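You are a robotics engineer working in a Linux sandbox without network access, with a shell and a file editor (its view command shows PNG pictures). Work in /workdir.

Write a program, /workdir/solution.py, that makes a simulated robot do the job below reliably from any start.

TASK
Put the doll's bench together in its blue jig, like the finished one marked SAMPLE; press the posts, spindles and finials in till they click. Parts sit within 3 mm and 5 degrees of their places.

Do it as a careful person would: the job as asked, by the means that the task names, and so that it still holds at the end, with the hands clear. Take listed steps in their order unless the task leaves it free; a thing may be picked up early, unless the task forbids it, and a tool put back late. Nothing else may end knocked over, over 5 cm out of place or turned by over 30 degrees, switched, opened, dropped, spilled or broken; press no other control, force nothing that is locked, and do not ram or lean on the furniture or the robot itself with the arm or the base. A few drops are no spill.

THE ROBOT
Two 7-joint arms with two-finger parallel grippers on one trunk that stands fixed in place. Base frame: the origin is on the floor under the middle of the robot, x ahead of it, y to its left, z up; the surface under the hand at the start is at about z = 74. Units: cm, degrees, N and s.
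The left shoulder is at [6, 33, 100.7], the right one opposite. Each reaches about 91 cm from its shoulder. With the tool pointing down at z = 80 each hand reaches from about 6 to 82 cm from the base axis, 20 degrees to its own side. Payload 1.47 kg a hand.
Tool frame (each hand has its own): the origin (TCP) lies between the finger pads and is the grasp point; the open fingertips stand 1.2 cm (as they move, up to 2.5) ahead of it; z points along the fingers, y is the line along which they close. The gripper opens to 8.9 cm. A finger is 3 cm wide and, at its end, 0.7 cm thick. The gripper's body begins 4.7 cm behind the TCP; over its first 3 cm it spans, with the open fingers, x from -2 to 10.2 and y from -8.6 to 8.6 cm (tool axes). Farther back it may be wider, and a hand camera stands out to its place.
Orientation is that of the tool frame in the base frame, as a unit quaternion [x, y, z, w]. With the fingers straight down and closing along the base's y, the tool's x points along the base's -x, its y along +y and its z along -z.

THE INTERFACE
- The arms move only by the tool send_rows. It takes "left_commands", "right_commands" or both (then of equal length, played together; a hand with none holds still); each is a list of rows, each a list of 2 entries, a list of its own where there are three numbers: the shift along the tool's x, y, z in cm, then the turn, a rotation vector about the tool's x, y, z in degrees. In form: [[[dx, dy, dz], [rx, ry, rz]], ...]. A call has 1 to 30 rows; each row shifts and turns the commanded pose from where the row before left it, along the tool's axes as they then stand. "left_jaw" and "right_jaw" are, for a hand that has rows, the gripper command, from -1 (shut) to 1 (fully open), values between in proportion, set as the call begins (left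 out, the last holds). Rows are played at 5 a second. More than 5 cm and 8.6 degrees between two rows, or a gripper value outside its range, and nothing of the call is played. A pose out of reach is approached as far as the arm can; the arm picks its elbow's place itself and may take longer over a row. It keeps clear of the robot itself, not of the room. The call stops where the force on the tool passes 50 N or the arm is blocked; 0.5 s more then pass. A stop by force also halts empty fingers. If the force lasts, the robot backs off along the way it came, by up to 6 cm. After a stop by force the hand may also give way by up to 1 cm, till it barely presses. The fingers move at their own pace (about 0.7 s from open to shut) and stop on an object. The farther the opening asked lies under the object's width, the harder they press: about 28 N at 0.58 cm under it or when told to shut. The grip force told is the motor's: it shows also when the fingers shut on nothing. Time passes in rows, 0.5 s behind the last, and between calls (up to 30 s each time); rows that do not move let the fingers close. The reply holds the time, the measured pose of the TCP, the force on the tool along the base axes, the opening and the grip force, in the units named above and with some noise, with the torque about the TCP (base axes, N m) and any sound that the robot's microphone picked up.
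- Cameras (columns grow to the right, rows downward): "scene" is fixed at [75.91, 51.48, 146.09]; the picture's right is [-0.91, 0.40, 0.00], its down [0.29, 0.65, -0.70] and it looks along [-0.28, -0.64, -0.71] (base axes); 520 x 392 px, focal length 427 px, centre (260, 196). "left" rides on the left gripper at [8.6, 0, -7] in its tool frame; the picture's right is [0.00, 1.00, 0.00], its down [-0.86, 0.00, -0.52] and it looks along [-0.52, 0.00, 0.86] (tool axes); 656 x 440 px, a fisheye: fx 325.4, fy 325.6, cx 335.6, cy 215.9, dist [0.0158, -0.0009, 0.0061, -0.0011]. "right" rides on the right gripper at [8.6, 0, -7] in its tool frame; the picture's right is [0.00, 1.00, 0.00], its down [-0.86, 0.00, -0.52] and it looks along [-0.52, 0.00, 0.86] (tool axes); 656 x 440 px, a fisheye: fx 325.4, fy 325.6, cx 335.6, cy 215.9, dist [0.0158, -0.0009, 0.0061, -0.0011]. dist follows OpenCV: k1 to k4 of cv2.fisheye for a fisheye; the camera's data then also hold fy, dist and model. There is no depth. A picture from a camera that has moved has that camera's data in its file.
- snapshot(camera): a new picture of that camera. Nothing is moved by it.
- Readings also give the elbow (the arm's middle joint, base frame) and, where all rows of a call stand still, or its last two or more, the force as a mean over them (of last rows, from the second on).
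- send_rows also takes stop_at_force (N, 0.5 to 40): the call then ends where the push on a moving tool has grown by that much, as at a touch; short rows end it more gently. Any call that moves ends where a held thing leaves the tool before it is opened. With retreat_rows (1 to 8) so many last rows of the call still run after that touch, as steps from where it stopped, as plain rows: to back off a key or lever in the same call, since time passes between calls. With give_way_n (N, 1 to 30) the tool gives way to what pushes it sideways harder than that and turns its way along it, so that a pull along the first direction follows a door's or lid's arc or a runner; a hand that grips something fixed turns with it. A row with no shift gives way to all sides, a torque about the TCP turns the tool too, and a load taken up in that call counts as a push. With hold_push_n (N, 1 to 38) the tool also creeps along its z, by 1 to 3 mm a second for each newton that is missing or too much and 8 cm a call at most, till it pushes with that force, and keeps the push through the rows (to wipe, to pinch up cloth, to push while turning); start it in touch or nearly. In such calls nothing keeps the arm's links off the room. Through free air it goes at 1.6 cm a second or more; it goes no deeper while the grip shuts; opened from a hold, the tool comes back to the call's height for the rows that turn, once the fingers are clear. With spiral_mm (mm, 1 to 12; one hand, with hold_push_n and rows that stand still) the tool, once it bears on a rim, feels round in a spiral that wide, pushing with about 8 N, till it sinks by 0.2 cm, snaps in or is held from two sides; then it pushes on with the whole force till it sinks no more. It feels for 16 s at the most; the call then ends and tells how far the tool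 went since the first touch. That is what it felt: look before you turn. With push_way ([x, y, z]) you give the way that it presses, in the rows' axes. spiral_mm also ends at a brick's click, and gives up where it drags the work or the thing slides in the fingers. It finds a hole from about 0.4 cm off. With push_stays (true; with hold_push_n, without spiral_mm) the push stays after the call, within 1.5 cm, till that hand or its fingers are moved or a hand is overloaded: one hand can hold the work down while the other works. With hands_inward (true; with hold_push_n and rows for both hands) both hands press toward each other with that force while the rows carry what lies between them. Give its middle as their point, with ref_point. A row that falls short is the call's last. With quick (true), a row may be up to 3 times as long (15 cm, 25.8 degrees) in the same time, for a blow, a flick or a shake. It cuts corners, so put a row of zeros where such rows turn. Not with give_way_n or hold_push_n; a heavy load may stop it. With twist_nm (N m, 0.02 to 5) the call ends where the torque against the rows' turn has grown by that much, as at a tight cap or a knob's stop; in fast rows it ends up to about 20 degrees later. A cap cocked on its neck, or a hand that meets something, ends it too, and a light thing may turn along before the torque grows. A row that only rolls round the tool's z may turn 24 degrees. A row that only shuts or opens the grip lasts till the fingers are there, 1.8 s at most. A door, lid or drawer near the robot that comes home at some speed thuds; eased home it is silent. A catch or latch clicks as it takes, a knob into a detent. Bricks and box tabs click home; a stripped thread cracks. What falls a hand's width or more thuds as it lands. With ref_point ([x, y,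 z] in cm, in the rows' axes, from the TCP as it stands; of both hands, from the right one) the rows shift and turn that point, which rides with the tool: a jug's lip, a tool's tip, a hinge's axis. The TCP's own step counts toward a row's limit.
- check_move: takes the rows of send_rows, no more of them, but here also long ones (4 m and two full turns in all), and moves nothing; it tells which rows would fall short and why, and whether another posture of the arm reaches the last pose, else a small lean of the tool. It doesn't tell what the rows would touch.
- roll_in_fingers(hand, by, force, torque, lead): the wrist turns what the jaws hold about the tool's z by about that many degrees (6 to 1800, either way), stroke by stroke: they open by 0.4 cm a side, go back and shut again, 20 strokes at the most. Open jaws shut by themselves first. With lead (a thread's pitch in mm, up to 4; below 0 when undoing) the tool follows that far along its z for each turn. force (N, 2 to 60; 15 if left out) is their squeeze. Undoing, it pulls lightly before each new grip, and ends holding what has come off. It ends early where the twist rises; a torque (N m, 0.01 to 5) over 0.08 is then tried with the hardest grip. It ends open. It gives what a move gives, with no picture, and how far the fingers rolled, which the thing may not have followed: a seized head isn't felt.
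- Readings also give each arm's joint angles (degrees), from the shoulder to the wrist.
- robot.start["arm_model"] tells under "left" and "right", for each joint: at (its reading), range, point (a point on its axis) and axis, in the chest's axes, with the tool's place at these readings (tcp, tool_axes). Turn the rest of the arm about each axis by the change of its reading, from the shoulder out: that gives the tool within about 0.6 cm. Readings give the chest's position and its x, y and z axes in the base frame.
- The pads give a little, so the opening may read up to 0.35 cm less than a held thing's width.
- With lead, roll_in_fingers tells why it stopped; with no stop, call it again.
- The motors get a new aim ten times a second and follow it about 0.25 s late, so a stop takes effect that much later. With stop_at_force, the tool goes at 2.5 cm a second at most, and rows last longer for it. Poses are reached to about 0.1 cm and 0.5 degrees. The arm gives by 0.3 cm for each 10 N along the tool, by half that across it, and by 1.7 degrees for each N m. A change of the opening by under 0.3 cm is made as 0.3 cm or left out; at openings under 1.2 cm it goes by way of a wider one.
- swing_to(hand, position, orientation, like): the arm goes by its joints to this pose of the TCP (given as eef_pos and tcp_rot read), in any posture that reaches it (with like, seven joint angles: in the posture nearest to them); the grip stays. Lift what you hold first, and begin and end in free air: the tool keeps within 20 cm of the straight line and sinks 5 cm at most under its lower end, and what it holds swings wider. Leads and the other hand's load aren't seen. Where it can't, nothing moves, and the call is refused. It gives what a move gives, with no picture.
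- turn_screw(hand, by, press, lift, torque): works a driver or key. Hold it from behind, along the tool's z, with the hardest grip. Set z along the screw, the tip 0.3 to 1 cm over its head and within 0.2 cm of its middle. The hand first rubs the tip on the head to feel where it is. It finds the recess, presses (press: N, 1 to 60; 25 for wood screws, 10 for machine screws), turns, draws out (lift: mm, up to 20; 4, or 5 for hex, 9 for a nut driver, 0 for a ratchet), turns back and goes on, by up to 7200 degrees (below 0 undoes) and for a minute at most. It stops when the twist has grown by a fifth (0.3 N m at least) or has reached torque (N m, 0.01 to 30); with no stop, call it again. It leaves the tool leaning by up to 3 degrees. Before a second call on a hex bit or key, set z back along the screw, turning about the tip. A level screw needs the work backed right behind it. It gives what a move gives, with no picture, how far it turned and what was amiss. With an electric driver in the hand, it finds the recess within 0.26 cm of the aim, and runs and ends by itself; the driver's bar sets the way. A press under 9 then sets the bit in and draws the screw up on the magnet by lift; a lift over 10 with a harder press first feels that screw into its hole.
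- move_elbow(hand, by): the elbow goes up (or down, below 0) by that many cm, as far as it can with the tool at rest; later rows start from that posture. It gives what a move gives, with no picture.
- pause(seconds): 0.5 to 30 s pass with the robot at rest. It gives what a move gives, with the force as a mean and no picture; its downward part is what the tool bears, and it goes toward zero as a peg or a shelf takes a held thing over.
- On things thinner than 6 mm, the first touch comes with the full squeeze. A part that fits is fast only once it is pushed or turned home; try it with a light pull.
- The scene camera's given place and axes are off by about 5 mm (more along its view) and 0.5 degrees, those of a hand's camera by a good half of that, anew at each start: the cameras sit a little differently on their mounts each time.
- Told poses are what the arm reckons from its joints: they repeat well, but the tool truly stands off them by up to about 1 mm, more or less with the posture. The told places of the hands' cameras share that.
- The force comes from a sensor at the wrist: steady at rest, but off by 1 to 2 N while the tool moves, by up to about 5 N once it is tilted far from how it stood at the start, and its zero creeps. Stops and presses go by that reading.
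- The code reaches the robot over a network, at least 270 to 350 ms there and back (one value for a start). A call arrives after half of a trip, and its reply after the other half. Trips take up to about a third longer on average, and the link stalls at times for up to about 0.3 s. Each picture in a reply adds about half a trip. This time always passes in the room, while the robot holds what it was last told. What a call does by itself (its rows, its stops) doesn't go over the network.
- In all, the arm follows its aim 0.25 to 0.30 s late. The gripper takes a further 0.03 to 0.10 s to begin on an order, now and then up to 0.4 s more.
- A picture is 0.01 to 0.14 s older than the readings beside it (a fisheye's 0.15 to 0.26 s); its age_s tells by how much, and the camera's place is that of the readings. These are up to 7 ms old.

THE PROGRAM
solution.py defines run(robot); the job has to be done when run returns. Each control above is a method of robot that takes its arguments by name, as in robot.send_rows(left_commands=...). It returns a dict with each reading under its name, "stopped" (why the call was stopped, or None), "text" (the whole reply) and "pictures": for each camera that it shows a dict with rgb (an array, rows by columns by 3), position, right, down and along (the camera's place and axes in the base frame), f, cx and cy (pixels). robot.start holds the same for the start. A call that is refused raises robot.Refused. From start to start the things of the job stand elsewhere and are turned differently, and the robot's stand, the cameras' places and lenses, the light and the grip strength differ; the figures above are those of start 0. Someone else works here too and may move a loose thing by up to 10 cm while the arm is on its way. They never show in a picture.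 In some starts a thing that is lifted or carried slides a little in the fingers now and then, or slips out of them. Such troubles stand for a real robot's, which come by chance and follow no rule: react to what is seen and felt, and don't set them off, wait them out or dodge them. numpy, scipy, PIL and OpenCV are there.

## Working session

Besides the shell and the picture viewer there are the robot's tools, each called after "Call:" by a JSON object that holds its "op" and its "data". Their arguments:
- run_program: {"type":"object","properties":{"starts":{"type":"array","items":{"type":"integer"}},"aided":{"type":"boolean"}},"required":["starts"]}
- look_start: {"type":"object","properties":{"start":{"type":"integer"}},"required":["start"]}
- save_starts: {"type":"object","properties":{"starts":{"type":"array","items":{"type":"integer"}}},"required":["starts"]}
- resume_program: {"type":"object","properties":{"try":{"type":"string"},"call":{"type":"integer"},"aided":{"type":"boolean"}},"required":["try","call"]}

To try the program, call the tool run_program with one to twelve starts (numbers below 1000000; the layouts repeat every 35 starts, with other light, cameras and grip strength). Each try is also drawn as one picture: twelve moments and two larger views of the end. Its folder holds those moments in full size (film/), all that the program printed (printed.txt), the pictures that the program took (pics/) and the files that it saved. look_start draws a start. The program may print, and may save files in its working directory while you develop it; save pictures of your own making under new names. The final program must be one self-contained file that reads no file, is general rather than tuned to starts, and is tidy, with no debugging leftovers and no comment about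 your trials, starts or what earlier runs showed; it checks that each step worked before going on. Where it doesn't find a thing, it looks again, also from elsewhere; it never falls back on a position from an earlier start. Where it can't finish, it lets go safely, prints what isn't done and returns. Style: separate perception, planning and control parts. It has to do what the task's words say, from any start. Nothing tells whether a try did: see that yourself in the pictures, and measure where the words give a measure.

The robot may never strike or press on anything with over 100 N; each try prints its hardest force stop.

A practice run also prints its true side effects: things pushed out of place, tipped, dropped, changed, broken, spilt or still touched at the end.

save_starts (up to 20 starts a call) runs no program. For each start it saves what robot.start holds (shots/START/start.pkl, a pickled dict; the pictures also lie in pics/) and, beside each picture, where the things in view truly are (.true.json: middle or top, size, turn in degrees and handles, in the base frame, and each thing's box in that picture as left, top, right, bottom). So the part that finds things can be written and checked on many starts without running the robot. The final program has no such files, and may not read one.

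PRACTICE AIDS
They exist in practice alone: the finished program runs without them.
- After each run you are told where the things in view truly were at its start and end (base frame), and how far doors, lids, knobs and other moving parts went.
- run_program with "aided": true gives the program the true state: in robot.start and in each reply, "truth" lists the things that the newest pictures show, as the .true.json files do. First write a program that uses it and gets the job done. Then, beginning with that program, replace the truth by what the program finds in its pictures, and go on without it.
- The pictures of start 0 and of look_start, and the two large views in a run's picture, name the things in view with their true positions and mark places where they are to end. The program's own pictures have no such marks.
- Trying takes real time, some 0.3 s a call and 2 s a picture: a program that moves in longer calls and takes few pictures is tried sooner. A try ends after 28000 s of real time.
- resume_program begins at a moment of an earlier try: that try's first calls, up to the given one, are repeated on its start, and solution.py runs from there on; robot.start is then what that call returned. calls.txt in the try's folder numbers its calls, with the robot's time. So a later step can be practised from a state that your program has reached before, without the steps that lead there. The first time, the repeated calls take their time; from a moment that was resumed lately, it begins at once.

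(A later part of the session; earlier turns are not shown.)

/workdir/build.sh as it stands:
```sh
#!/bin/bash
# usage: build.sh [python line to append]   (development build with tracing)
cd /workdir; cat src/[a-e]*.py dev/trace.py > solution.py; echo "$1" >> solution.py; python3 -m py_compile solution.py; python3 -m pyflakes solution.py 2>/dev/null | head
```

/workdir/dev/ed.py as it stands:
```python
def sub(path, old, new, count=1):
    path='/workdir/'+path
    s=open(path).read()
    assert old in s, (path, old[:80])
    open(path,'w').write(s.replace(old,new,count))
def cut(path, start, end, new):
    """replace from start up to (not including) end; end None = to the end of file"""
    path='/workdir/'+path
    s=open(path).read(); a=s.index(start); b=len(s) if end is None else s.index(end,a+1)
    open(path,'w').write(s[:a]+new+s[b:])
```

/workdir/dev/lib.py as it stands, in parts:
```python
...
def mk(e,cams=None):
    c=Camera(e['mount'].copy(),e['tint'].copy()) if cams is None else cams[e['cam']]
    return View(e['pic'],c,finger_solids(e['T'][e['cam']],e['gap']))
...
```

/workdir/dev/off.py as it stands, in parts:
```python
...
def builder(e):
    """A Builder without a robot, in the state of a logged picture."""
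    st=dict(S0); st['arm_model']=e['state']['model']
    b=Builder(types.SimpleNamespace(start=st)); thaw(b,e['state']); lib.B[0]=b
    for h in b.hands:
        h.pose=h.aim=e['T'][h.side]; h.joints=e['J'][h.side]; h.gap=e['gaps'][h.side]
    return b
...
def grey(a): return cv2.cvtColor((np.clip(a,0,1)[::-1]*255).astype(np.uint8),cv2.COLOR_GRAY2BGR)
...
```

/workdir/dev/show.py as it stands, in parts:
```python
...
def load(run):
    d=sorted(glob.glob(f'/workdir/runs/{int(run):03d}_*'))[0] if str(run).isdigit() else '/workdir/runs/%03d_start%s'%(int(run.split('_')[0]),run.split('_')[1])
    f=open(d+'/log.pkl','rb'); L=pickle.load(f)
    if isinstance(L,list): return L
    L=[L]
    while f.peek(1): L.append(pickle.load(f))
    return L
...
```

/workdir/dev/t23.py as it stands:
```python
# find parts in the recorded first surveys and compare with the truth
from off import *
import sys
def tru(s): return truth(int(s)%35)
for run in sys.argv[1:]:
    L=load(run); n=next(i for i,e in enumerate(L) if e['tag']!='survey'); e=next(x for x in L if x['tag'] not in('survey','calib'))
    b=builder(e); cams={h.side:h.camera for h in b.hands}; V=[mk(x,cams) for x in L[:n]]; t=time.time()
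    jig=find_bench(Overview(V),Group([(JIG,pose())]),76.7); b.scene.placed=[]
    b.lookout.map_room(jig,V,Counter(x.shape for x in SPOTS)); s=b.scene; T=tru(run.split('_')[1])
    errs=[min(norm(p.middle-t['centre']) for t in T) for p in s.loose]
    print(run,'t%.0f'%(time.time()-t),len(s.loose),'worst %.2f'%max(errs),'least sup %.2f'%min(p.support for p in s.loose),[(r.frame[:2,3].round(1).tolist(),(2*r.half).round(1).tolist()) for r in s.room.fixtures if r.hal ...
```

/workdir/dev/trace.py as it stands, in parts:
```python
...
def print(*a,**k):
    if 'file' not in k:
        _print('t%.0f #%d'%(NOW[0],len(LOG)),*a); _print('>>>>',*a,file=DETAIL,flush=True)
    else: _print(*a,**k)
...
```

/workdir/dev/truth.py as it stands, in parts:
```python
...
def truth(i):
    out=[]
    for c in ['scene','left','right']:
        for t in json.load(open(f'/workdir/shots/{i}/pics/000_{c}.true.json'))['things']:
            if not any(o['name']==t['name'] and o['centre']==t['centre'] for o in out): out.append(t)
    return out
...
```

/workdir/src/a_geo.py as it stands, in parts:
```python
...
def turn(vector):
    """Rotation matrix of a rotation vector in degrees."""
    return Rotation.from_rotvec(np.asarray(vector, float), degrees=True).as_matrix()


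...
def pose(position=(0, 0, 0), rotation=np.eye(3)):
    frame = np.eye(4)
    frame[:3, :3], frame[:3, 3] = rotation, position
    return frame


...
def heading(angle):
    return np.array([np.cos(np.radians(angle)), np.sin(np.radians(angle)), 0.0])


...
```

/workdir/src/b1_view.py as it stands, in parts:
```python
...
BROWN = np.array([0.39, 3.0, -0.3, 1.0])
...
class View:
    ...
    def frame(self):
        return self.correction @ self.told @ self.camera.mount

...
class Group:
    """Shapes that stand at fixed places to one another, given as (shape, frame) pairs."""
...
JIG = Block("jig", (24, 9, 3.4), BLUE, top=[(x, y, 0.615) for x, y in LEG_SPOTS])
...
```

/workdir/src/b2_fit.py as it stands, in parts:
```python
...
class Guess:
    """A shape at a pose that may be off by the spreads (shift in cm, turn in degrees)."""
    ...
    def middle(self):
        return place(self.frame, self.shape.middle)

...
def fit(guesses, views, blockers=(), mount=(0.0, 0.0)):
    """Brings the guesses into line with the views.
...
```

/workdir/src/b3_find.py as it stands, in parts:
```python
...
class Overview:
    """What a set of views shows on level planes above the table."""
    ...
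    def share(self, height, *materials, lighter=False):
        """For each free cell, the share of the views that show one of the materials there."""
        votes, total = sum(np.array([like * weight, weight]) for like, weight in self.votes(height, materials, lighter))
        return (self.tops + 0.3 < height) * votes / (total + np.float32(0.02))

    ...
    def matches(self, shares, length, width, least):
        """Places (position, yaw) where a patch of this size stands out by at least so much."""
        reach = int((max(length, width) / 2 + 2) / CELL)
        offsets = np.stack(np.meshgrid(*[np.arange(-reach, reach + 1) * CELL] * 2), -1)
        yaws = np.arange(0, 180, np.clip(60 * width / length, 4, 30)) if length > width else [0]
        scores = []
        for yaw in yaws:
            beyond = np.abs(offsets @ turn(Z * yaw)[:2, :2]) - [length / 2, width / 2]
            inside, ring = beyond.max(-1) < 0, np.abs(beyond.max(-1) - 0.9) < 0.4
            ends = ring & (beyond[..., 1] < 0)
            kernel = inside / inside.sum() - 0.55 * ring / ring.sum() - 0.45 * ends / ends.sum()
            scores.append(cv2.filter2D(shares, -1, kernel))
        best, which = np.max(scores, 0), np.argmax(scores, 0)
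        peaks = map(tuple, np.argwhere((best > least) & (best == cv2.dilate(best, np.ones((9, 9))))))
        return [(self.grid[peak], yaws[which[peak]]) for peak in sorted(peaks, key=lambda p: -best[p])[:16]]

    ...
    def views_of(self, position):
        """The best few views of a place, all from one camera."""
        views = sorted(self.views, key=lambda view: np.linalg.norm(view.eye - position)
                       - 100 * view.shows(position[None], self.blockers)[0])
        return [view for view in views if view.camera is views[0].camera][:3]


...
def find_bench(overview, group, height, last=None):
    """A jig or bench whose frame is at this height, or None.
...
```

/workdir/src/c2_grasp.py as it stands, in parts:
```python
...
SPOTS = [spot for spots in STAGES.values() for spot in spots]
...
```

```bash
cd /workdir && cat src/d_ctl.py; cat dev/trace.py
```

```text
# ======================================================================================
# Control
# ======================================================================================

FULL_OPENING = 8.9
STILL = [[0.0, 0.0, 0.0], [0.0, 0.0, 0.0]]


class Setback(Exception):
    """A step did not work out, and may be tried again after a new look."""


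class NoWay(Setback):
    """No free path was found for a hand."""


class Load(NamedTuple):
    """What a hand holds."""
    shape: object
    grip: Grip
    lie: tuple          # how it is to lie, should it be put down
    spot: Spot          # None if it is only being moved

    @property
    def overturned(self):
        return overturned(Guess(self.shape, pose(rotation=self.lie[0])))


class Hand:
    """One arm with its gripper and camera."""

    def __init__(self, robot, side):
        start = robot.start
        self.robot, self.side = robot, side
        self.chain = Chain(start["arm_model"][side], np.array(start["chest position"]),
                           start["chest axes"])
        self.camera = Camera()
        self.other = None           # the other hand
        self.load = None
        self.clicked = False
        self.outward = np.sign(self.chain.shoulder[1])
        self.rest = pose(self.chain.shoulder + [50, 22 * self.outward, 0], pointing(150 * self.outward))
        self._read(start)
        self.aim = self.pose        # the commanded pose, from which the next row counts

    def _read(self, reply):
        def reading(name):
            return np.array(reply[f"{self.side}_{name}"], float)
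        self.pose = pose(reading("eef_pos"), Rotation.from_quat(reading("tcp_rot")).as_matrix())
        self.joints = np.radians(reading("joint angles"))
        self.gap = float(reading("finger_gap"))
        self.force = reading("contact_force")
        self.clicked |= any(sound in str(reply.get("heard")) for sound in ("snap", "click"))

    def _send(self, path, gap, options):
        """Plays at most 30 poses as rows; returns why the call was stopped, or None."""
        frames = [self.aim] + path
        steps = [inverse(a) @ b for a, b in zip(frames, path)]
        rows = [[s[:3, 3].round(5).tolist(), turn_vector(s[:3, :3]).round(5).tolist()] for s in steps]
        if gap is not None:
            options = {**options, f"{self.side}_jaw": float(np.clip(2 * gap / FULL_OPENING - 1, -1, 1))}
        reply = self.robot.send_rows(**{f"{self.side}_commands": rows}, **options)
        self._read(reply)
        stopped = reply["stopped"]
        self.aim = path[-1]
        if stopped and "row's line" in stopped:
            fine = [p for a, b in zip(frames, path) for p in [a] + between(a, b, 0.02)]
            self.aim = min(fine, key=lambda p: np.linalg.norm(p[:3, 3] - self.pose[:3, 3]))
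        elif stopped:
            self.aim = self.pose
        TRACE(self, reply, path, options)
        if self.load and ("held thing left" in str(stopped) or self.gap < 0.45):
            name, self.load = self.load.shape.name, None
            raise Setback(f"the {name} slipped out of the fingers")
        return stopped

    def play(self, path, gap=None, **options):
        for first in range(0, len(path), 30):
            stopped = self._send(path[first:first + 30], gap, options)
            if stopped:
                return stopped
        return None

    def is_at(self, frame, leeway=1.0):
        return (np.array(distance(self.pose, frame)) < np.array([0.35, 1.3]) * leeway).all()

    def go(self, path, exact=True):
        """Follows a path through free air; if exact, it makes sure of having arrived."""
        goal = path[-1]
        stopped = self.play(path + [goal])
        if not stopped and not self.is_at(goal):
            stopped = self.play([goal] * 3)
        if not stopped and not self.is_at(goal) and self.is_at(goal, 6):
            self.aim = self.pose
            stopped = self.play(between(self.pose, goal, 1.0) + [goal] * 2)
        if stopped:
            raise Setback(f"the {self.side} hand was stopped: {stopped}")
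        if not self.is_at(goal, 1.5):
            self.aim = self.pose
            if exact:
                raise Setback(f"the {self.side} hand fell short of its aim")

    def line(self, goal, step=4.5):
        self.go(between(self.aim, goal, step))

    def touch(self, goal, force, step=0.4):
        """Moves straight to the goal, but no farther than to a touch; True if it touched."""
        return bool(self.play(between(self.aim, goal, step), stop_at_force=force))

    def rise(self, height):
        self.line(shifted(self.aim, Z * height), 1.2)

    def settle(self, goal, points):
        """Comes down to the goal, again and again till the points (tool frame) are truly there."""
        aim = goal
        for _ in range(5):
            above = shifted(aim, 1.2 * Z)
            if self.play(between(self.aim, above, 1.0, 4) + between(above, aim, 0.25) + [aim]):
                raise Setback(f"the {self.side} hand met something")
            misses = (place(goal, points) - place(self.pose, points)) * [1, 1, 0]
            if np.linalg.norm(misses, axis=1).max() < 0.045:
                break
            aim = shifted(aim, misses.mean(0))
            if len(points) > 1:
                aim[:3, :3] = goal[:3, :3] @ self.pose[:3, :3].T @ aim[:3, :3]

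    def push(self, most):
        """Pushes straight down by steps, till something clicks or the force has grown by so much."""
        tip = fingertip(0) * Z
        spot, unloaded = place(self.pose, tip), self.force[2]
        for _ in range(16):
            drift = (place(self.pose, tip) - spot) * [1, 1, 0]
            goal = shifted(self.aim, -0.45 * Z - np.clip(0.7 * drift, -0.15, 0.15))
            stopped = self.play(between(self.aim, goal, 0.25) + [goal] * 2)
            NOTE("push", self.force - Z * unloaded, place(self.pose, tip) - spot, self.clicked)
            if stopped or self.clicked or self.force[2] - unloaded > most or place(self.pose, tip)[2] < spot[2] - 0.9:
                break

    def bear_down(self, force):
        """Pushes downward with this force until the hand is moved again."""
        self.play([self.aim] * 8, hold_push_n=force, push_way=(-self.aim[2, :3]).tolist(), push_stays=True)
        self.aim = self.pose

    def grip(self, gap):
        if gap == 0 or abs(gap - self.gap) > 0.3:
            self.play([self.aim], gap)

    def prepare(self, gap, obstacles):
        """Sets the opening of the empty fingers, at the rest if they have no room for that here."""
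        swept = np.vstack([gripper_skin(opening) for opening in np.linspace(self.gap, gap, 6)])
        if abs(gap - self.gap) > 0.3 and clearances([self.pose], swept, obstacles + self.other.solids()) < 0.5:
            self.park(obstacles)
        self.grip(gap)

    def take(self, load):
        """Shuts the fingers on a part, and makes sure by their gap that they have it."""
        self.grip(0)
        if not min(load.grip.width, grip_width(load.shape)) - 0.4 < self.gap < load.grip.width + 0.4:
            self.grip(load.grip.opening)
            raise Setback(f"the fingers did not shut on the {load.shape.name} as they should")
        self.load = load

    def release(self):
        opening, self.load = self.load.grip.opening, None
        self.play([self.aim], opening + 0.2)

    def held(self):
        """Where the load is taken to be."""
        return Guess(self.load.shape, self.pose @ inverse(self.load.grip.hold))

    def look(self):
        """A new picture from this hand's camera."""
        picture = self.robot.snapshot(camera=self.side)["pictures"][self.side]
        view = View(picture, self.camera, finger_solids(self.pose, self.gap) + self.other.solids(False))
        KEEP(self, picture, view)
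        return view

    def swing(self, goal, joints):
        """Goes to the pose by the joints, into the posture nearest to the given one."""
        self._read(self.robot.swing_to(
            hand=self.side, position=goal[:3, 3].tolist(), like=np.degrees(joints).tolist(),
            orientation=Rotation.from_matrix(goal[:3, :3]).as_quat().tolist()))
        self.aim = goal if self.is_at(goal) else self.pose

    def solids(self, with_load=True):
        load = self.held().solids() if self.load and with_load else []
        return arm_solids(self.chain, self.joints, self.pose, self.gap) + load

    def skin(self):
        load = [part_skin(self.load.shape, self.load.grip.hold)] if self.load else []
        return np.vstack([gripper_skin(self.gap), *load])

    def visit(self, poses, costs, obstacles, exact=True):
        """Goes to the cheapest of the poses to which there is a way; returns its index, or None."""
        for k in cheapest(costs, 6):
            path = find_route(self.chain, self.joints, self.aim, poses[k], self.skin(),
                              obstacles + self.other.solids())
            if path is not None:
                self.go(path or [poses[k]], exact)
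                return k
        return None

    def travel(self, goal, obstacles):
        """Goes to the pose round the obstacles and the other arm, if need be by way of its rest."""
        if self.visit([goal], [0], obstacles) is None:
            self.park(obstacles)
            if self.visit([goal], [0], obstacles) is None:
                raise NoWay(f"no way was found for the {self.side} hand")

    def stand_aside(self, obstacles):
        """Gets out of the other hand's way; a load is kept low and well over the table."""
        if self.load:
            poses = np.array([pose([x, 34 * self.outward, z], turn(Z * azimuth) @ self.aim[:3, :3])
                              for x, z, azimuth in product((46, 56), (90, 97), AZIMUTHS)])
            costs = rate(self.chain, poses, self.skin(), obstacles, 2.5) + turn_angles(poses, self.aim) / 100
            if self.visit(poses, costs + poses[:, 2, 3] / 10, obstacles, False) is not None:
                return
        self.park(obstacles)

    def park(self, obstacles):
        """Goes to rest beside the work, with the elbow up and the wrist unwound."""
        joints = self.chain.postures([self.rest])[0][0]
        if not self.is_at(self.rest, 3) and self.visit([self.rest], [0], obstacles) is None:
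            aside = [self.chain.drawn_in(pose(self.rest[:3, 3] + [x, 0, 6], self.aim[:3, :3])) for x in (0, -12)]
            if self.visit(aside, [0, 1], obstacles) is None:
                raise NoWay(f"the {self.side} hand found no way back")
        if not self.is_at(self.rest, 3) or np.abs(self.joints - joints).max() > np.radians(40):
            self.swing(self.rest, joints)


import pickle, time as _time, traceback, sys
np.set_printoptions(suppress=True,linewidth=220,precision=2)
TRUTH=[None]; LOG=[]; TAG=['']; DETAIL=open('detail.txt','w') if __name__!='lib' else sys.stdout; NOW=[0.0]; B=[None]; FIRST=True
def D(*a): print(*a,file=DETAIL,flush=True)
def show_pose(F): return '%s yaw %.1f tilt %.1f'%(F[:3,3].round(2),bearing(F[:3,0]),angle_between(F[:3,2],Z))
def TRACE(h,reply,path,options):
    NOW[0]=reply['time']; e=h.pose[:3,3]-path[-1][:3,3]; a=turn_vector(h.pose[:3,:3]@path[-1][:3,:3].T)
    D('      %s t%.1f n%d p%s e%s a%s F%s g%.2f'%(h.side[0],reply['time'],len(path),h.pose[:3,3].round(2),e.round(2),a.round(1),h.force.round(1),h.gap),[v for k,v in options.items() if k!='push_way'] or '',(reply['stopped'] or '').replace('the force on the tool changed by as much as was asked','F').replace('the commanded pose now lies on the ','')[11:130],reply.get('heard') or '')
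def KEEP(h,picture,view):
    pic=dict(picture); 
    LOG.append(dict(tag=TAG[0],cam=h.side,pic=pic,T={x.side:x.pose for x in (h,h.other)},J={x.side:x.joints for x in (h,h.other)},gap=h.gap,gaps={x.side:x.gap for x in (h,h.other)},mount=h.camera.mount.copy(),tint=h.camera.mat_tint.copy(),state=freeze()))
    LOG[-1]['truth']=TRUTH[0]
    with open('log.pkl','ab') as f: pickle.dump(LOG[-1],f)
    LOG[-1]=None
    D('      picture',len(LOG)-1,TAG[0],h.side)
SHAPES={s.name:s for s in (JIG,*STAGES)}
def freeze():
    b=B[0]; s=b.scene; so=lambda x:(x.frame,x.half,x.radius)
    return dict(time=NOW[0],doubtful=s.doubtful and SPOTS.index(s.doubtful),bench=s.bench,room=s.room and (so(s.room.mat),[so(r) for r in s.room.fixtures]),loose=[(p.shape.name,p.frame) for p in s.loose],placed=[SPOTS.index(x) for x in s.placed],clicked=[SPOTS.index(x) for x in s.clicked],
      cams={h.side:(h.camera.mount,h.camera.mat_tint) for h in b.hands},loads={h.side:h.load and (h.load.shape.name,tuple(h.load.grip),h.load.lie,h.load.spot and SPOTS.index(h.load.spot)) for h in b.hands},prepared=[x.name for x in b.prepared],model=b.hands[0].robot.start['arm_model'])
def thaw(b,st):
    s=b.scene; s.bench=st['bench']; s.room=st['room'] and Room(Solid(*st['room'][0]),[Solid(*r) for r in st['room'][1]]); s.loose=[Guess(SHAPES[n],f) for n,f in st['loose']]
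    s.placed=[SPOTS[i] for i in st['placed']]; s.clicked=[SPOTS[i] for i in st['clicked']]; b.prepared={SHAPES[n] for n in st['prepared']}; b.lookout.uncalibrated=[]; s.doubtful=None if st.get('doubtful') is None else SPOTS[st['doubtful']]
    for h in b.hands:
        h.camera.mount,h.camera.mat_tint=st['cams'][h.side]; l=st['loads'][h.side]
        h.load=l and Load(SHAPES[l[0]],Grip(*l[1]),l[2],None if l[3] is None else SPOTS[l[3]])
def lean(T): return round(angle_between(T[:3,2],-Z))
def NOTE(what,*a):
    if what=='survey':
        s=a[0].scene; D('SURVEY jig',show_pose(s.bench),'mat',s.room.mat.frame[:2,3],2*s.room.mat.half[:2],'racks',[(r.frame[:2,3].round(0).tolist(),(2*r.half[:2]).round(1).tolist()) for r in s.room.fixtures])
        D('   ',' | '.join('%s %s %.2f'%(p.shape.name[:4],p.middle.round(1),p.support) for p in s.loose))
    elif what=='pick':
        p=a[0]; D('PICK t%.0f'%NOW[0],p and (p.part.shape.name,p.hand.side,p.part.middle.round(1),'cost %.1f lean %d'%(p.cost,lean(p.tool)),p.spot and SPOTS.index(p.spot)))
    elif what=='refit': D('  refit',TAG[0],'moved',(a[1].middle-a[0].middle).round(2),'turn %.1f sup %.2f n%d'%(distance(a[0].frame,a[1].frame)[1],a[1].support,a[1].seen))
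    elif what=='watch': D('  watch',a[0].watching,'lean',lean(a[1].pose),'ray',(a[2]-place(a[1].other.pose,CAMERA_PLACE)).round(0))
    elif what=='compare':
        base,part,rivals,views,spot=a; rel=inverse(base.frame)@part.frame
        D('  %s views %d base %.2f n%d %s part %.2f n%d rel %s yaw %.1f tilt %.1f'%(TAG[0],len(views),base.support,base.seen,show_pose(base.frame),part.support,part.seen,(rel[:3,3]-spot.frame[:3,3]).round(2),bearing(rel[:3,0]),angle_between(rel[:3,2],Z)),'rival',[r is part for r in rivals].index(True),['%.2f'%r.support for r in rivals])
    elif what=='miss': D('  miss',a[0].round(2).tolist())
    elif what=='lower': D('  lower %d N depth %.2f'%a[:2],a[2].force.round(1),a[2].clicked)
    elif what=='put_down': D('PUT',show_pose(a[0]),'%.1f'%a[1])
    elif what=='press': c,h,t,r=a[0]; D('PRESS t%.0f'%NOW[0],h.side,'cost %.1f lean'%c,lean(t),r is not None and lean(r))
    elif what=='shove': c,h,s,e=a[0]; D('SHOVE',a[1].shape.name,a[1].middle.round(1),h.side,'cost %.1f lean %d'%(c,lean(s)),s[:3,3].round(1),(e-s)[:3,3].round(1))
    elif what=='hand_over': D('HANDOVER %.1f'%a[0][0],show_pose(a[0][1]))
    elif what=='push': D('  push',a[0].round(1),a[1].round(2),a[2])
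    else: D(what,*a)
_print=print
def print(*a,**k):
    if 'file' not in k:
        _print('t%.0f #%d'%(NOW[0],len(LOG)),*a); _print('>>>>',*a,file=DETAIL,flush=True)
    else: _print(*a,**k)
RESUME=None
def run(robot):
    t0=_time.time(); c0=_time.process_time()
    try:
        if RESUME:
            st=pickle.load(open(RESUME[0]+'/steps.pkl','rb'))[RESUME[1]]; robot.start['arm_model']=st['model']
        b=B[0]=Builder(robot); steps=[]; step=b.step
        def logged():
            steps.append(freeze()); D('STEP',len(steps)-1,'t%.1f'%NOW[0]); pickle.dump(steps,open('steps.pkl','wb')); return step()
        b.step=logged
        if RESUME:
            thaw(b,st)
            try:
                for _ in range(RESUME[2]):
                    if not b.step(): break
                if RESUME[2]<50: return
            except Setback as e:
                print('Setback:',e)
                if RESUME[2]<50: return
                b.work()
        else: b.work()
        b.finish()
    except Exception: traceback.print_exc(file=sys.stdout)
    finally:
        import resource; print('real %.0f cpu %.0f MB %.0f'%(_time.time()-t0,_time.process_time()-c0,resource.getrusage(0).ru_maxrss/1024))
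```

```bash
cd /workdir && grep -m2 '^SURVEY' runs/027_start115/detail.txt runs/024_start57/detail.txt runs/027_start127/detail.txt | cut -c1-330; cd dev; cat > t34.py <<'EOF'
from off import *
for run in sys.argv[1:]:
    L=load(run); n=next(i for i,e in enumerate(L) if e['tag']!='survey'); e=next(x for x in L if x['tag'] not in('survey','calib'))
    b=builder(e); cams={h.side:h.camera for h in b.hands}; V=[mk(x,cams) for x in L[:n]]; t=time.time()
    o=Overview(V); jig=find_bench(o,Group([(JIG,pose())]),76.7); mat_top=jig.frame[2,3]-1.7
    print(run,[ (t['name'],t['centre']) for t in truth(int(run.split('_')[1])%35) if t['centre'][0]>85])
    G=Group([(spot.shape, spot.frame) for spot in SPOTS]); height=mat_top+1.3
    sh=o.share(height+7.3+0.8,BROWN); M=o.matches(sh,23,5.8,0.15); print([(p.round(1),round(y)) for p,y in M])
    cv2.imwrite('../view/s_%s.png'%run,grey(sh))
    for position,yaw in M[:5]:
        g=Guess(G,pose([*position, height], turn(Z * (yaw + 180 * (heading(yaw + 90) @ X < 0)))),[0.7, 0.7, 0.3], [0.5, 0.5, 2]); fit([g],o.views_of(g.middle+4*Z)); print('  ',g.middle.round(1),g.support,g.seen)
EOF
OMP_NUM_THREADS=1 python3 t34.py 27_115 24_57 27_127 26_80
```

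```text
runs/027_start115/detail.txt:SURVEY jig [68.07 -6.27 76.71] yaw -5.3 tilt 0.2 mat [64.55 -2.6 ] [84.1 33.4] racks [([110.0, 0.0], [40, 200]), ([68.0, -29.0], [19.6, 2.0]), ([55.0, 23.0], [16.2, 2.5]), ([55.0, -28.0], [8.1, 2.0]), ([68.0, 23.0], [8.1, 2.0])]
runs/027_start115/detail.txt:SURVEY jig [68.07 -6.23 76.74] yaw -5.3 tilt 0.4 mat [64.55 -2.6 ] [84.1 33.4] racks [([110.0, 0.0], [40, 200]), ([68.0, -29.0], [19.6, 2.0]), ([55.0, 23.0], [16.2, 2.5]), ([55.0, -28.0], [8.1, 2.0]), ([68.0, 23.0], [8.1, 2.0])]
runs/024_start57/detail.txt:SURVEY jig [69.32 11.11 76.67] yaw -90.2 tilt 0.1 mat [69.35  7.3 ] [83.1 32.4] racks [([73.0, -19.0], [20.1, 2.7]), ([60.0, 33.0], [3.0, 16.2]), ([73.0, 33.0], [8.4, 2.7]), ([60.0, -18.0], [7.8, 2.1])]
runs/024_start57/detail.txt:SURVEY jig [69.37 11.2  76.71] yaw -90.1 tilt 0.0 mat [69.4  7.3] [83.23 32.24] racks [([60.0, 33.0], [16.2, 3.3]), ([73.0, -19.0], [18.9, 2.4]), ([73.0, 33.0], [7.8, 2.1]), ([60.0, -18.0], [7.5, 2.1])]
runs/027_start127/detail.txt:SURVEY jig [69.29 11.2  76.7 ] yaw -90.2 tilt 0.1 mat [69.35  7.3 ] [84.1 33.4] racks [([100.0, 9.0], [26.4, 10.4]), ([100.0, 9.0], [23.4, 6.2]), ([95.0, 9.0], [12.0, 1.2]), ([73.0, -19.0], [19.6, 2.0]), ([60.0, 33.0], [16.2, 2.5]), ([73.0, 33.0], [8.1, 2.0]), ([60.0, -18.0], [8.1, 2.0])]
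runs/027_start127/detail.txt:SURVEY jig [69.33 11.08 76.69] yaw -90.3 tilt 0.1 mat [69.35  7.3 ] [84.1 33.4] racks [([100.0, 9.0], [26.4, 10.4]), ([100.0, 9.0], [23.4, 6.2]), ([95.0, 9.0], [12.0, 1.2]), ([73.0, -19.0], [19.6, 2.0]), ([60.0, 33.0], [16.2, 2.5]), ([73.0, 33.0], [8.1, 2.0]), ([60.0, -18.0], [8.1, 2.0])]
27_115 []
[(array([96.2, -1.1]), 91), (array([105.8,   7.3]), 0), (array([105.8,  -2.3]), 91), (array([ 99.5, -10.4]), 166), (array([98.9, -5.6]), 15), (array([45.2, 13. ]), 91), (array([101.3,   2.5]), 136), (array([44.6, 17.5]), 91), (array([45.8, 10. ]), 91), (array([98.,  7.]), 166), (array([103.4, -11.6]), 166), (array([49.1,  9.1]), 136), (array([101.9, -11.3]), 166), (array([101. ,   8.2]), 15), (array([104.3,  -6.5]), 76), (array([50.6, 15.4]), 30)]
   [95.9 -1.4 76.3] 0.28680027643400136 1447
   [106.5   8.1  76.3] 0.1 720
   [105.4  -2.5  76.3] 0.08080808080808081 693
   [ 99.4 -10.   76.2] 0.09903593339176162 1141
   [99.4 -5.3 76.4] 0.11313868613138686 822
24_57 [('acorn finial', [85.1, -7.8, 75.7])]
[(array([95.6, 11.8]), 76), (array([99.8, 13.9]), 91), (array([99.5, 12.4]), 76), (array([95.3,  9.4]), 76), (array([96.8,  7.6]), 45), (array([93.8,  4.6]), 15), (array([101.3,  17.5]), 30), (array([104.3,  19. ]), 0), (array([105.8, -17.9]), 91), (array([105.8, -32.3]), 91), (array([105.8, -22.7]), 91), (array([104. , -17.6]), 76), (array([105.8, -15.5]), 91), (array([105.8, -24.8]), 91), (array([104. , -23.6]), 106), (array([102.2, -22.7]), 91)]
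   [95.9 12.  76.4] 0.07545271629778671 994
   [99.8 12.4 76.4] 0.3025516403402187 823
   [99.3 12.6 76.2] 0.20072115384615385 832
   [96.4  9.3 76.3] 0.1687344913151365 806
   [97.3  7.2 76.2] 0.11242603550295859 507
27_127 [('acorn finial', [85.1, -7.8, 75.7])]
[(array([99.2,  8.8]), 91), (array([104.6,  17.5]), 0), (array([105.8,   0.4]), 0), (array([98.9,  3.4]), 76), (array([45.2, 10.6]), 91), (array([52.1,  2.2]), 166), (array([105.8,   9.7]), 0), (array([95.9, 19.9]), 136), (array([96.5, -3.2]), 45), (array([47.3,  4.3]), 121), (array([52.1,  8.8]), 151), (array([58.4, -1.7]), 106), (array([79.4, -2.3]), 91)]
   [99.7  8.9 76.3] 0.8669637173774666 1571
   [104.8  18.1  76.3] 0.10724365004703669 1063
   [105.7   1.1  76.2] 0.11473429951690821 828
   [98.2  2.9 76.4] 0.18311874105865522 1398
   [45.3 10.5 76.3] 0.04788732394366197 710
26_80 []
[(array([95.9, -1.1]), 76), (array([105.8,   7.3]), 0), (array([105.8,  -2.3]), 91), (array([99.5, -8.9]), 15), (array([98.9, -5.6]), 15), (array([98.9, -3.8]), 15), (array([45.2, 12.1]), 106), (array([45.2, 10. ]), 106), (array([44.3, 17.2]), 91), (array([98. ,  6.7]), 166), (array([101.3,   2.2]), 136), (array([100.1,   5.2]), 151), (array([103.4, -11.6]), 166), (array([49.4,  9.4]), 136), (array([48.8, 10.9]), 136), (array([104.3,  -6.8]), 76)]
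   [97.  -1.2 76.4] 0.8351145038167939 1310
   [106.4   7.9  76.4] 0.08795669824086604 739
   [105.5  -2.4  76.4] 0.0865533230293663 647
   [100.2  -8.7  76.5] 0.1202113606340819 757
   [98.7 -6.2 76.2] 0.12023809523809524 840
```

```bash
cd /workdir/dev && python3 - <<'EOF'
from ed import *
p='src/b3_find.py'
sub(p,"np.clip(60 * width / length, 4, 30)","np.clip(60 * min(width, 2.0) / length, 4, 30)")
EOF
(OMP_NUM_THREADS=1 timeout 570 python3 t23.py 26_78 26_80 26_85 26_86 26_91 26_92 24_43 24_45 24_46 24_47 23_29 > /tmp/a.txt 2>&1 &  OMP_NUM_THREADS=1 timeout 570 python3 t23.py 27_115 27_121 27_127 24_57 24_64 24_68 24_50 24_51 24_52 24_56 24_62 23_33 > /tmp/b.txt 2>&1; wait); cat /tmp/a.txt /tmp/b.txt | cut -c1-130
```

```text
26_78 t13 15 worst 0.40 least sup 0.55 [([92.1, 6.6], [26.4, 10.4, 3.2]), ([87.3, 6.5], [12.0, 1.2, 3.8]), ([68.0, -24.3], [19.6, 
26_80 t3 15 worst 0.20 least sup 0.72 [([97.0, -1.2], [26.4, 10.4, 3.2]), ([92.2, -0.6], [12.0, 1.2, 3.8]), ([68.0, -29.3], [19.6,
26_85 t3 15 worst 0.15 least sup 0.73 [([95.7, 1.3], [26.4, 10.4, 3.2]), ([91.0, -0.0], [12.0, 1.2, 3.8]), ([68.0, -24.4], [19.6, 
26_86 t3 15 worst 0.14 least sup 0.74 [([95.1, -0.4], [26.4, 10.4, 3.2]), ([90.4, -1.4], [12.0, 1.2, 3.8]), ([67.9, -24.4], [19.6,
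26_91 t3 15 worst 0.49 least sup 0.70 [([96.0, -5.3], [26.4, 10.4, 3.2]), ([91.2, -5.1], [12.0, 1.2, 3.8]), ([67.9, -34.2], [19.6,
26_92 t4 15 worst 0.37 least sup 0.63 [([99.6, 9.1], [26.4, 10.4, 3.2]), ([94.8, 9.3], [12.0, 1.2, 3.8]), ([73.0, -19.2], [19.6, 2
Traceback (most recent call last):
  File "/workdir/dev/t23.py", line 6, in <module>
    L=load(run); n=next(i for i,e in enumerate(L) if e['tag']!='survey'); e=next(x for x in L if x['tag'] not in('survey','calib')
  File "/workdir/dev/show.py", line 4, in load
    f=open(d+'/log.pkl','rb'); L=pickle.load(f)
FileNotFoundError: [Errno 2] No such file or directory: '/workdir/runs/024_start43/log.pkl'
27_115 t3 15 worst 0.22 least sup 0.74 [([96.9, -1.2], [26.4, 10.4, 3.2]), ([92.2, -0.6], [12.0, 1.2, 3.8]), ([68.0, -29.2], [19.6
27_121 t3 15 worst 0.24 least sup 0.72 [([95.3, -0.4], [26.4, 10.4, 3.2]), ([90.6, -1.4], [12.0, 1.2, 3.8]), ([68.0, -24.3], [19.6
27_127 t4 15 worst 0.14 least sup 0.68 [([99.7, 8.9], [26.4, 10.4, 3.2]), ([94.9, 9.1], [12.0, 1.2, 3.8]), ([73.0, -19.2], [19.6, 
24_57 t5 15 worst 0.29 least sup 0.73 [([73.0, -19.4], [19.6, 2.0, 1.2]), ([60.0, 32.6], [16.2, 2.5, 1.5]), ([73.0, 33.0], [8.1, 2
24_64 t4 15 worst 0.13 least sup 0.66 [([96.4, 1.1], [26.4, 10.4, 3.2]), ([91.7, 0.3], [12.0, 1.2, 3.8]), ([68.0, -24.3], [19.6, 2
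24_68 t3 15 worst 0.15 least sup 0.65 [([91.0, 15.7], [26.4, 10.4, 3.2]), ([86.4, 14.3], [12.0, 1.2, 3.8]), ([67.9, -14.3], [19.6,
Traceback (most recent call last):
  File "/workdir/dev/t23.py", line 6, in <module>
    L=load(run); n=next(i for i,e in enumerate(L) if e['tag']!='survey'); e=next(x for x in L if x['tag'] not in('survey','calib')
  File "/workdir/dev/show.py", line 4, in load
    f=open(d+'/log.pkl','rb'); L=pickle.load(f)
FileNotFoundError: [Errno 2] No such file or directory: '/workdir/runs/024_start50/log.pkl'
```

```bash
cd /workdir && cp -r src bak/src_28 && ./build.sh && tail -3 solution.py && df -h /workdir | tail -1 && du -sh runs
```

```text
    finally:
        import resource; print('real %.0f cpu %.0f MB %.0f'%(_time.time()-t0,_time.process_time()-c0,resource.getrusage(0).ru_maxrss/1024))

/dev/vda        252G  8.3G   73G  11% /
6.8G	runs
```

Call:
{"op": "run_program", "data": {"starts": [141,142,143,144,146,147]}}

```text
start 141: the program ran to its end; ended at 1400 s after 581 calls; force stops 0; side effects: none; picture: runs/028_start141/film.png
truly, at the start (base frame, cm): blue leg jig middle [62.5, 7.0, 76.7], turned -90.0 degrees; doll bench leg middle [55.0, 39.2, 79.4], turned -90.0 degrees; doll bench leg middle [55.0, 34.8, 79.4], turned -90.0 degrees; doll bench leg middle [55.0, 30.4, 79.4], turned -90.0 degrees; doll bench leg middle [55.0, 26.0, 79.4], turned -90.0 degrees; doll bench seat middle [43.0, 29.5, 75.5], turned 132.0 degrees; crest rail middle [80.2, 7.7, 76.3], turned 60.0 degrees; pale back spindle middle [68.0, -10.5, 79.6], turned -90.0 degrees; pale back spindle middle [68.0, -14.9, 79.6], turned -90.0 degrees; pale back spindle middle [68.0, -19.3, 79.6], turned -90.0 degrees; pale back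 spindle middle [68.0, -23.7, 79.6], turned -90.0 degrees; pale back spindle middle [68.0, -28.1, 79.6], turned -90.0 degrees; thick back post middle [68.0, 36.0, 79.6], turned -90.0 degrees; thick back post middle [68.0, 30.0, 79.6], turned -90.0 degrees; acorn finial middle [70.0, -32.5, 75.7], turned 179.0 degrees; acorn finial middle [77.5, -28.6, 75.7], turned 85.0 degrees
truly, at the end (base frame, cm): blue leg jig middle [62.5, 7.0, 76.7], turned -90.0 degrees; doll bench leg middle [64.3, -1.0, 79.8], turned -165.0 degrees; doll bench leg middle [64.3, 15.0, 79.8], turned -60.0 degrees; doll bench seat middle [62.5, 7.0, 84.0], turned -90.0 degrees; crest rail middle [64.5, 7.0, 93.1], turned 90.0 degrees; pale back spindle middle [64.4, 13.6, 88.2], turned -46.0 degrees; pale back spindle middle [64.4, 7.0, 88.2], turned -136.0 degrees; pale back spindle middle [64.4, 0.4, 88.2], turned 105.0 degrees; pale back spindle middle [64.4, 10.3, 88.2], turned -135.0 degrees; pale back spindle middle [64.4, 3.7, 88.2], turned -105.0 degrees; thick back post middle [64.4, -3.0, 88.2], turned -166.0 degrees; thick back post middle [64.4, 17.0, 88.2], turned -105.0 degrees; acorn finial middle [64.5, -3.0, 95.1], turned -160.0 degrees; acorn finial middle [64.5, 17.0, 95.1], turned 177.0 degrees
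t1400 #146 The bench is put together.
t1400 #146 real 2640 cpu 93 MB 262

start 142: the program ran to its end; ended at 1345 s after 542 calls; force stops 0; side effects: none; picture: runs/028_start142/film.png
truly, at the start (base frame, cm): blue leg jig middle [62.5, 2.0, 76.7], turned -90.0 degrees; doll bench leg middle [55.0, 34.2, 79.4], turned -90.0 degrees; doll bench leg middle [55.0, 29.8, 79.4], turned -90.0 degrees; doll bench leg middle [55.0, 25.4, 79.4], turned -90.0 degrees; doll bench leg middle [55.0, 21.0, 79.4], turned -90.0 degrees; doll bench seat middle [48.3, -0.7, 75.8], turned -73.0 degrees; crest rail middle [78.7, 8.8, 76.3], turned -78.0 degrees; pale back spindle middle [68.0, -15.5, 79.6], turned -90.0 degrees; pale back spindle middle [68.0, -19.9, 79.6], turned -90.0 degrees; pale back spindle middle [68.0, -24.3, 79.6], turned -90.0 degrees; pale back spindle middle [68.0, -28.7, 79.6], turned -90.0 degrees; pale back spindle middle [68.0, -33.1, 79.6], turned -90.0 degrees; thick back post middle [68.0, 31.0, 79.6], turned -90.0 degrees; thick back post middle [68.0, 25.0, 79.6], turned -90.0 degrees; acorn finial middle [78.7, -29.0, 75.7], turned 174.0 degrees; acorn finial middle [63.7, -17.9, 75.7], turned 87.0 degrees
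truly, at the end (base frame, cm): blue leg jig middle [62.5, 2.0, 76.7], turned -90.0 degrees; doll bench leg middle [64.3, 10.0, 79.8], turned -30.0 degrees; doll bench leg middle [60.7, 10.0, 79.8], turned -75.0 degrees; doll bench leg middle [64.3, -6.0, 79.8], turned 120.0 degrees; doll bench seat middle [62.5, 2.0, 84.0], turned -90.0 degrees; crest rail middle [64.5, 2.0, 93.1], turned -90.0 degrees; pale back spindle middle [64.5, 2.0, 88.2], turned -106.0 degrees; pale back spindle middle [64.4, -4.6, 88.2], turned 104.0 degrees; pale back spindle middle [64.5, 8.6, 88.2], turned 60.0 degrees; pale back spindle middle [64.5, 5.3, 88.2], turned -136.0 degrees; pale back spindle middle [64.4, -1.3, 88.2], turned -61.0 degrees; thick back post middle [64.4, -8.0, 88.2], turned 30.0 degrees; thick back post middle [64.5, 12.0, 88.2], turned -120.0 degrees; acorn finial middle [64.5, -8.0, 95.1], turned -170.0 degrees; acorn finial middle [64.5, 12.0, 95.1], turned 180.0 degrees
t1345 #139 The bench is put together.
t1345 #139 real 2495 cpu 92 MB 267

start 143: the program ran to its end; ended at 217 s after 63 calls; force stops 0; side effects: none; picture: runs/028_start143/film.png
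truly, at the start (base frame, cm): blue leg jig middle [68.3, 0.8, 76.7], turned 104.0 degrees; doll bench leg middle [60.0, 29.2, 79.4], turned -90.0 degrees; doll bench leg middle [60.0, 24.8, 79.4], turned -90.0 degrees; doll bench leg middle [60.0, 20.4, 79.4], turned -90.0 degrees; doll bench leg middle [60.0, 16.0, 79.4], turned -90.0 degrees; doll bench seat middle [49.8, -14.2, 75.6], turned 49.0 degrees; crest rail middle [80.3, 31.0, 76.3], turned -177.0 degrees; pale back spindle middle [73.0, -20.5, 79.6], turned -90.0 degrees; pale back spindle middle [73.0, -24.9, 79.6], turned -90.0 degrees; pale back spindle middle [73.0, -29.3, 79.6], turned -90.0 degrees; pale back spindle middle [73.0, -33.7, 79.6], turned -90.0 degrees; pale back spindle middle [73.0, -38.1, 79.6], turned -90.0 degrees; thick back post middle [73.0, 26.0, 79.6], turned -90.0 degrees; thick back post middle [73.0, 20.0, 79.6], turned -90.0 degrees; acorn finial middle [77.7, -14.1, 75.7], turned -107.0 degrees; acorn finial middle [56.9, -28.5, 75.7], turned -56.0 degrees
truly, at the end (base frame, cm): blue leg jig middle [68.3, 0.8, 76.7], turned 104.0 degrees; doll bench leg middle [60.0, 29.2, 79.4], turned -90.0 degrees; doll bench leg middle [60.0, 24.8, 79.4], turned -90.0 degrees; doll bench leg middle [60.0, 20.4, 79.4], turned -90.0 degrees; doll bench leg middle [60.0, 16.0, 79.4], turned -90.0 degrees; doll bench seat middle [49.8, -14.2, 75.6], turned 49.0 degrees; crest rail middle [80.3, 31.0, 76.3], turned -177.0 degrees; pale back spindle middle [73.0, -20.5, 79.6], turned -90.0 degrees; pale back spindle middle [73.0, -24.9, 79.6], turned -90.0 degrees; pale back spindle middle [73.0, -29.3, 79.6], turned -90.0 degrees; pale back spindle middle [73.0, -33.7, 79.6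], turned -90.0 degrees; pale back spindle middle [73.0, -38.1, 79.6], turned -90.0 degrees; thick back post middle [73.0, 26.0, 79.6], turned -90.0 degrees; thick back post middle [73.0, 20.0, 79.6], turned -90.0 degrees; acorn finial middle [77.7, -14.1, 75.7], turned -107.0 degrees; acorn finial middle [56.9, -28.5, 75.7], turned -56.0 degrees
t150 #24 Setback: the right hand found no way back
t161 #24 Setback: the right hand found no way back
t176 #24 Setback: the right hand found no way back
t190 #24 Setback: the right hand found no way back
t204 #24 Setback: the right hand found no way back
t217 #24 Setback: the right hand found no way back
t217 #24 Setback: the right hand found no way back
t217 #24 Setback: the right hand found no way back
t217 #24 Setback: the right hand found no way back
t217 #24 Setback: the right hand found no way back
t217 #24 Setback: the right hand found no way back
t217 #24 Setback: the right hand found no way back
t217 #24 Setback: the right hand found no way back
t217 #24 Setback: the right hand found no way back
t217 #24 Setback: the right hand found no way back
t217 #24 Setback: the right hand found no way back
t217 #24 Setback: the right hand found no way back
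t217 #24 Not done: leg not in place, leg not in place, leg not in place, leg not in place, seat not in place, post not in place, post not in place, spindle not in place, spindle not in place, spindle not in place, spindle not in place, spindle not in place, crest rail not in place, finial not in place, finial not in place
t217 #24 real 483 cpu 204 MB 265

start 144: the program ran to its end; ended at 1487 s after 615 calls; force stops 0; side effects: none; picture: runs/028_start144/film.png
truly, at the start (base frame, cm): blue leg jig middle [62.5, -8.0, 76.7], turned -90.0 degrees; doll bench leg middle [55.0, 24.2, 79.4], turned -90.0 degrees; doll bench leg middle [55.0, 19.8, 79.4], turned -90.0 degrees; doll bench leg middle [55.0, 15.4, 79.4], turned -90.0 degrees; doll bench leg middle [55.0, 11.0, 79.4], turned -90.0 degrees; doll bench seat middle [74.5, 5.1, 75.8], turned -93.0 degrees; crest rail middle [75.3, -32.2, 76.3], turned -67.0 degrees; pale back spindle middle [68.0, -25.5, 79.6], turned -90.0 degrees; pale back spindle middle [68.0, -29.9, 79.6], turned -90.0 degrees; pale back spindle middle [68.0, -34.3, 79.6], turned -90.0 degrees; pale back spindle middle [68.0, -38.7, 79.6], turned -90.0 degrees; pale back spindle middle [68.0, -43.1, 79.6], turned -90.0 degrees; thick back post middle [68.0, 21.0, 79.6], turned -90.0 degrees; thick back post middle [68.0, 15.0, 79.6], turned -90.0 degrees; acorn finial middle [77.5, -11.3, 75.7], turned -53.0 degrees; acorn finial middle [51.6, -13.4, 75.7], turned 34.0 degrees
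truly, at the end (base frame, cm): blue leg jig middle [62.5, -8.0, 76.7], turned -90.0 degrees; doll bench leg middle [64.3, 0.0, 79.8], turned -15.0 degrees; doll bench leg middle [60.7, 0.0, 79.8], turned 165.0 degrees; doll bench leg middle [64.3, -16.0, 79.8], turned -75.0 degrees; doll bench leg middle [60.7, -16.0, 79.8], turned -60.0 degrees; doll bench seat middle [62.6, -8.0, 84.0], turned -90.0 degrees; crest rail middle [64.5, -8.0, 93.1], turned 90.0 degrees; pale back spindle middle [64.5, -4.7, 88.2], turned -75.0 degrees; pale back spindle middle [64.5, -11.3, 88.2], turned -75.0 degrees; pale back spindle middle [64.4, -14.6, 88.2], turned -92.0 degrees; pale back spindle middle [64.5, -8.0, 88.2], turned 135.0 degrees; pale back spindle middle [64.5, -1.4, 88.2], turned 75.0 degrees; thick back post middle [64.5, 2.0, 88.2], turned -91.0 degrees; thick back post middle [64.4, -18.0, 88.2], turned -34.0 degrees; acorn finial middle [64.4, -18.0, 95.1], turned -85.0 degrees; acorn finial middle [64.5, 2.0, 95.1], turned 151.0 degrees
t1172 #132 Setback: the finial is no longer where it was seen
t1487 #166 The bench is put together.
t1487 #166 real 2769 cpu 111 MB 269

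start 146: the program ran to its end; ended at 1616 s after 643 calls; force stops 0; side effects: none; picture: runs/028_start146/film.png
truly, at the start (base frame, cm): blue leg jig middle [62.5, 2.0, 76.7], turned -90.0 degrees; doll bench leg middle [55.0, 34.2, 79.4], turned -90.0 degrees; doll bench leg middle [55.0, 29.8, 79.4], turned -90.0 degrees; doll bench leg middle [55.0, 25.4, 79.4], turned -90.0 degrees; doll bench leg middle [55.0, 21.0, 79.4], turned -90.0 degrees; doll bench seat middle [43.3, 23.8, 75.5], turned 130.0 degrees; crest rail middle [79.0, -28.2, 76.3], turned 90.0 degrees; pale back spindle middle [68.0, -15.5, 79.6], turned -90.0 degrees; pale back spindle middle [68.0, -19.9, 79.6], turned -90.0 degrees; pale back spindle middle [68.0, -24.3, 79.6], turned -90.0 degrees; pale back spindle middle [68.0, -28.7, 79.6], turned -90.0 degrees; pale back spindle middle [68.0, -33.1, 79.6], turned -90.0 degrees; thick back post middle [68.0, 31.0, 79.6], turned -90.0 degrees; thick back post middle [68.0, 25.0, 79.6], turned -90.0 degrees; acorn finial middle [51.3, -34.0, 75.7], turned 56.0 degrees; acorn finial middle [55.9, -31.2, 75.7], turned -177.0 degrees
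truly, at the end (base frame, cm): blue leg jig middle [62.5, 2.0, 76.7], turned -90.0 degrees; doll bench leg middle [64.3, -6.0, 79.8], turned 119.0 degrees; doll bench leg middle [64.3, 10.0, 79.8], turned 15.0 degrees; doll bench seat middle [62.5, 2.0, 84.0], turned -90.0 degrees; crest rail middle [64.4, 2.0, 93.1], turned 90.0 degrees; pale back spindle middle [64.4, -1.3, 88.2], turned 104.0 degrees; pale back spindle middle [64.5, 5.3, 88.2], turned -135.0 degrees; pale back spindle middle [64.5, 8.6, 88.2], turned 60.0 degrees; pale back spindle middle [64.4, 2.0, 88.2], turned -105.0 degrees; pale back spindle middle [64.4, -4.6, 88.2], turned 119.0 degrees; thick back post middle [64.5, 12.0, 88.2], turned -90.0 degrees; thick back post middle [64.4, -8.0, 88.2], turned -165.0 degrees; acorn finial middle [64.5, 12.0, 95.1], turned 149.0 degrees; acorn finial middle [64.4, -8.0, 95.1], turned -167.0 degrees
t1616 #158 The bench is put together.
t1616 #158 real 2972 cpu 122 MB 268

start 147: the program ran to its end; ended at 1281 s after 543 calls; force stops 0; side effects: none; picture: runs/028_start147/film.png
truly, at the start (base frame, cm): blue leg jig middle [67.5, -8.0, 76.7], turned -90.0 degrees; doll bench leg middle [60.0, 24.2, 79.4], turned -90.0 degrees; doll bench leg middle [60.0, 19.8, 79.4], turned -90.0 degrees; doll bench leg middle [60.0, 15.4, 79.4], turned -90.0 degrees; doll bench leg middle [60.0, 11.0, 79.4], turned -90.0 degrees; doll bench seat middle [51.3, -16.4, 75.7], turned -44.0 degrees; crest rail middle [80.9, -17.2, 76.3], turned -112.0 degrees; pale back spindle middle [73.0, -25.5, 79.6], turned -90.0 degrees; pale back spindle middle [73.0, -29.9, 79.6], turned -90.0 degrees; pale back spindle middle [73.0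, -34.3, 79.6], turned -90.0 degrees; pale back spindle middle [73.0, -38.7, 79.6], turned -90.0 degrees; pale back spindle middle [73.0, -43.1, 79.6], turned -90.0 degrees; thick back post middle [73.0, 21.0, 79.6], turned -90.0 degrees; thick back post middle [73.0, 15.0, 79.6], turned -90.0 degrees; acorn finial middle [67.0, -34.4, 75.7], turned 58.0 degrees; acorn finial middle [61.4, -47.5, 75.7], turned -19.0 degrees
truly, at the end (base frame, cm): blue leg jig middle [67.5, -8.0, 76.7], turned -90.0 degrees; doll bench leg middle [69.3, 0.0, 79.8], turned 180.0 degrees; doll bench leg middle [69.3, -16.0, 79.8], turned -105.0 degrees; doll bench seat middle [67.5, -8.0, 84.0], turned -90.0 degrees; crest rail middle [69.5, -8.0, 93.1], turned -90.0 degrees; pale back spindle middle [69.4, -4.7, 88.2], turned -105.0 degrees; pale back spindle middle [69.4, -14.6, 88.2], turned 135.0 degrees; pale back spindle middle [69.4, -11.3, 88.2], turned -74.0 degrees; pale back spindle middle [69.4, -8.0, 88.2], turned 45.0 degrees; pale back spindle middle [69.4, -1.4, 88.2], turned -89.0 degrees; thick back post middle [69.4, 2.0, 88.2], turned -121.0 degrees; thick back post middle [69.4, -18.0, 88.2], turned -90.0 degrees; acorn finial middle [69.5, 2.0, 95.1], turned 156.0 degrees; acorn finial middle [69.4, -18.0, 95.2], turned 151.0 degrees; doll bench parts board middle [69.0, -8.0, 75.3], turned -90.0 degrees; finished doll bench sample middle [94.8, -4.6, 85.1], turned -87.0 degrees
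t1269 #145 Setback: the right hand found no way back
t1281 #145 Setback: the right hand found no way back
t1281 #145 Setback: the right hand found no way back
t1281 #145 Setback: the right hand found no way back
t1281 #145 Setback: the right hand found no way back
t1281 #145 Setback: the right hand found no way back
t1281 #145 Setback: the right hand found no way back
t1281 #145 Setback: the right hand found no way back
t1281 #145 Setback: the right hand found no way back
t1281 #145 Setback: the right hand found no way back
t1281 #145 Setback: the right hand found no way back
t1281 #145 Setback: the right hand found no way back
t1281 #145 Setback: the right hand found no way back
t1281 #145 Setback: the right hand found no way back
t1281 #145 Setback: the right hand found no way back
t1281 #145 Setback: the right hand found no way back
t1281 #145 Setback: the right hand found no way back
t1281 #145 Not done: finial not clicked in
t1281 #145 real 2527 cpu 260 MB 261
```

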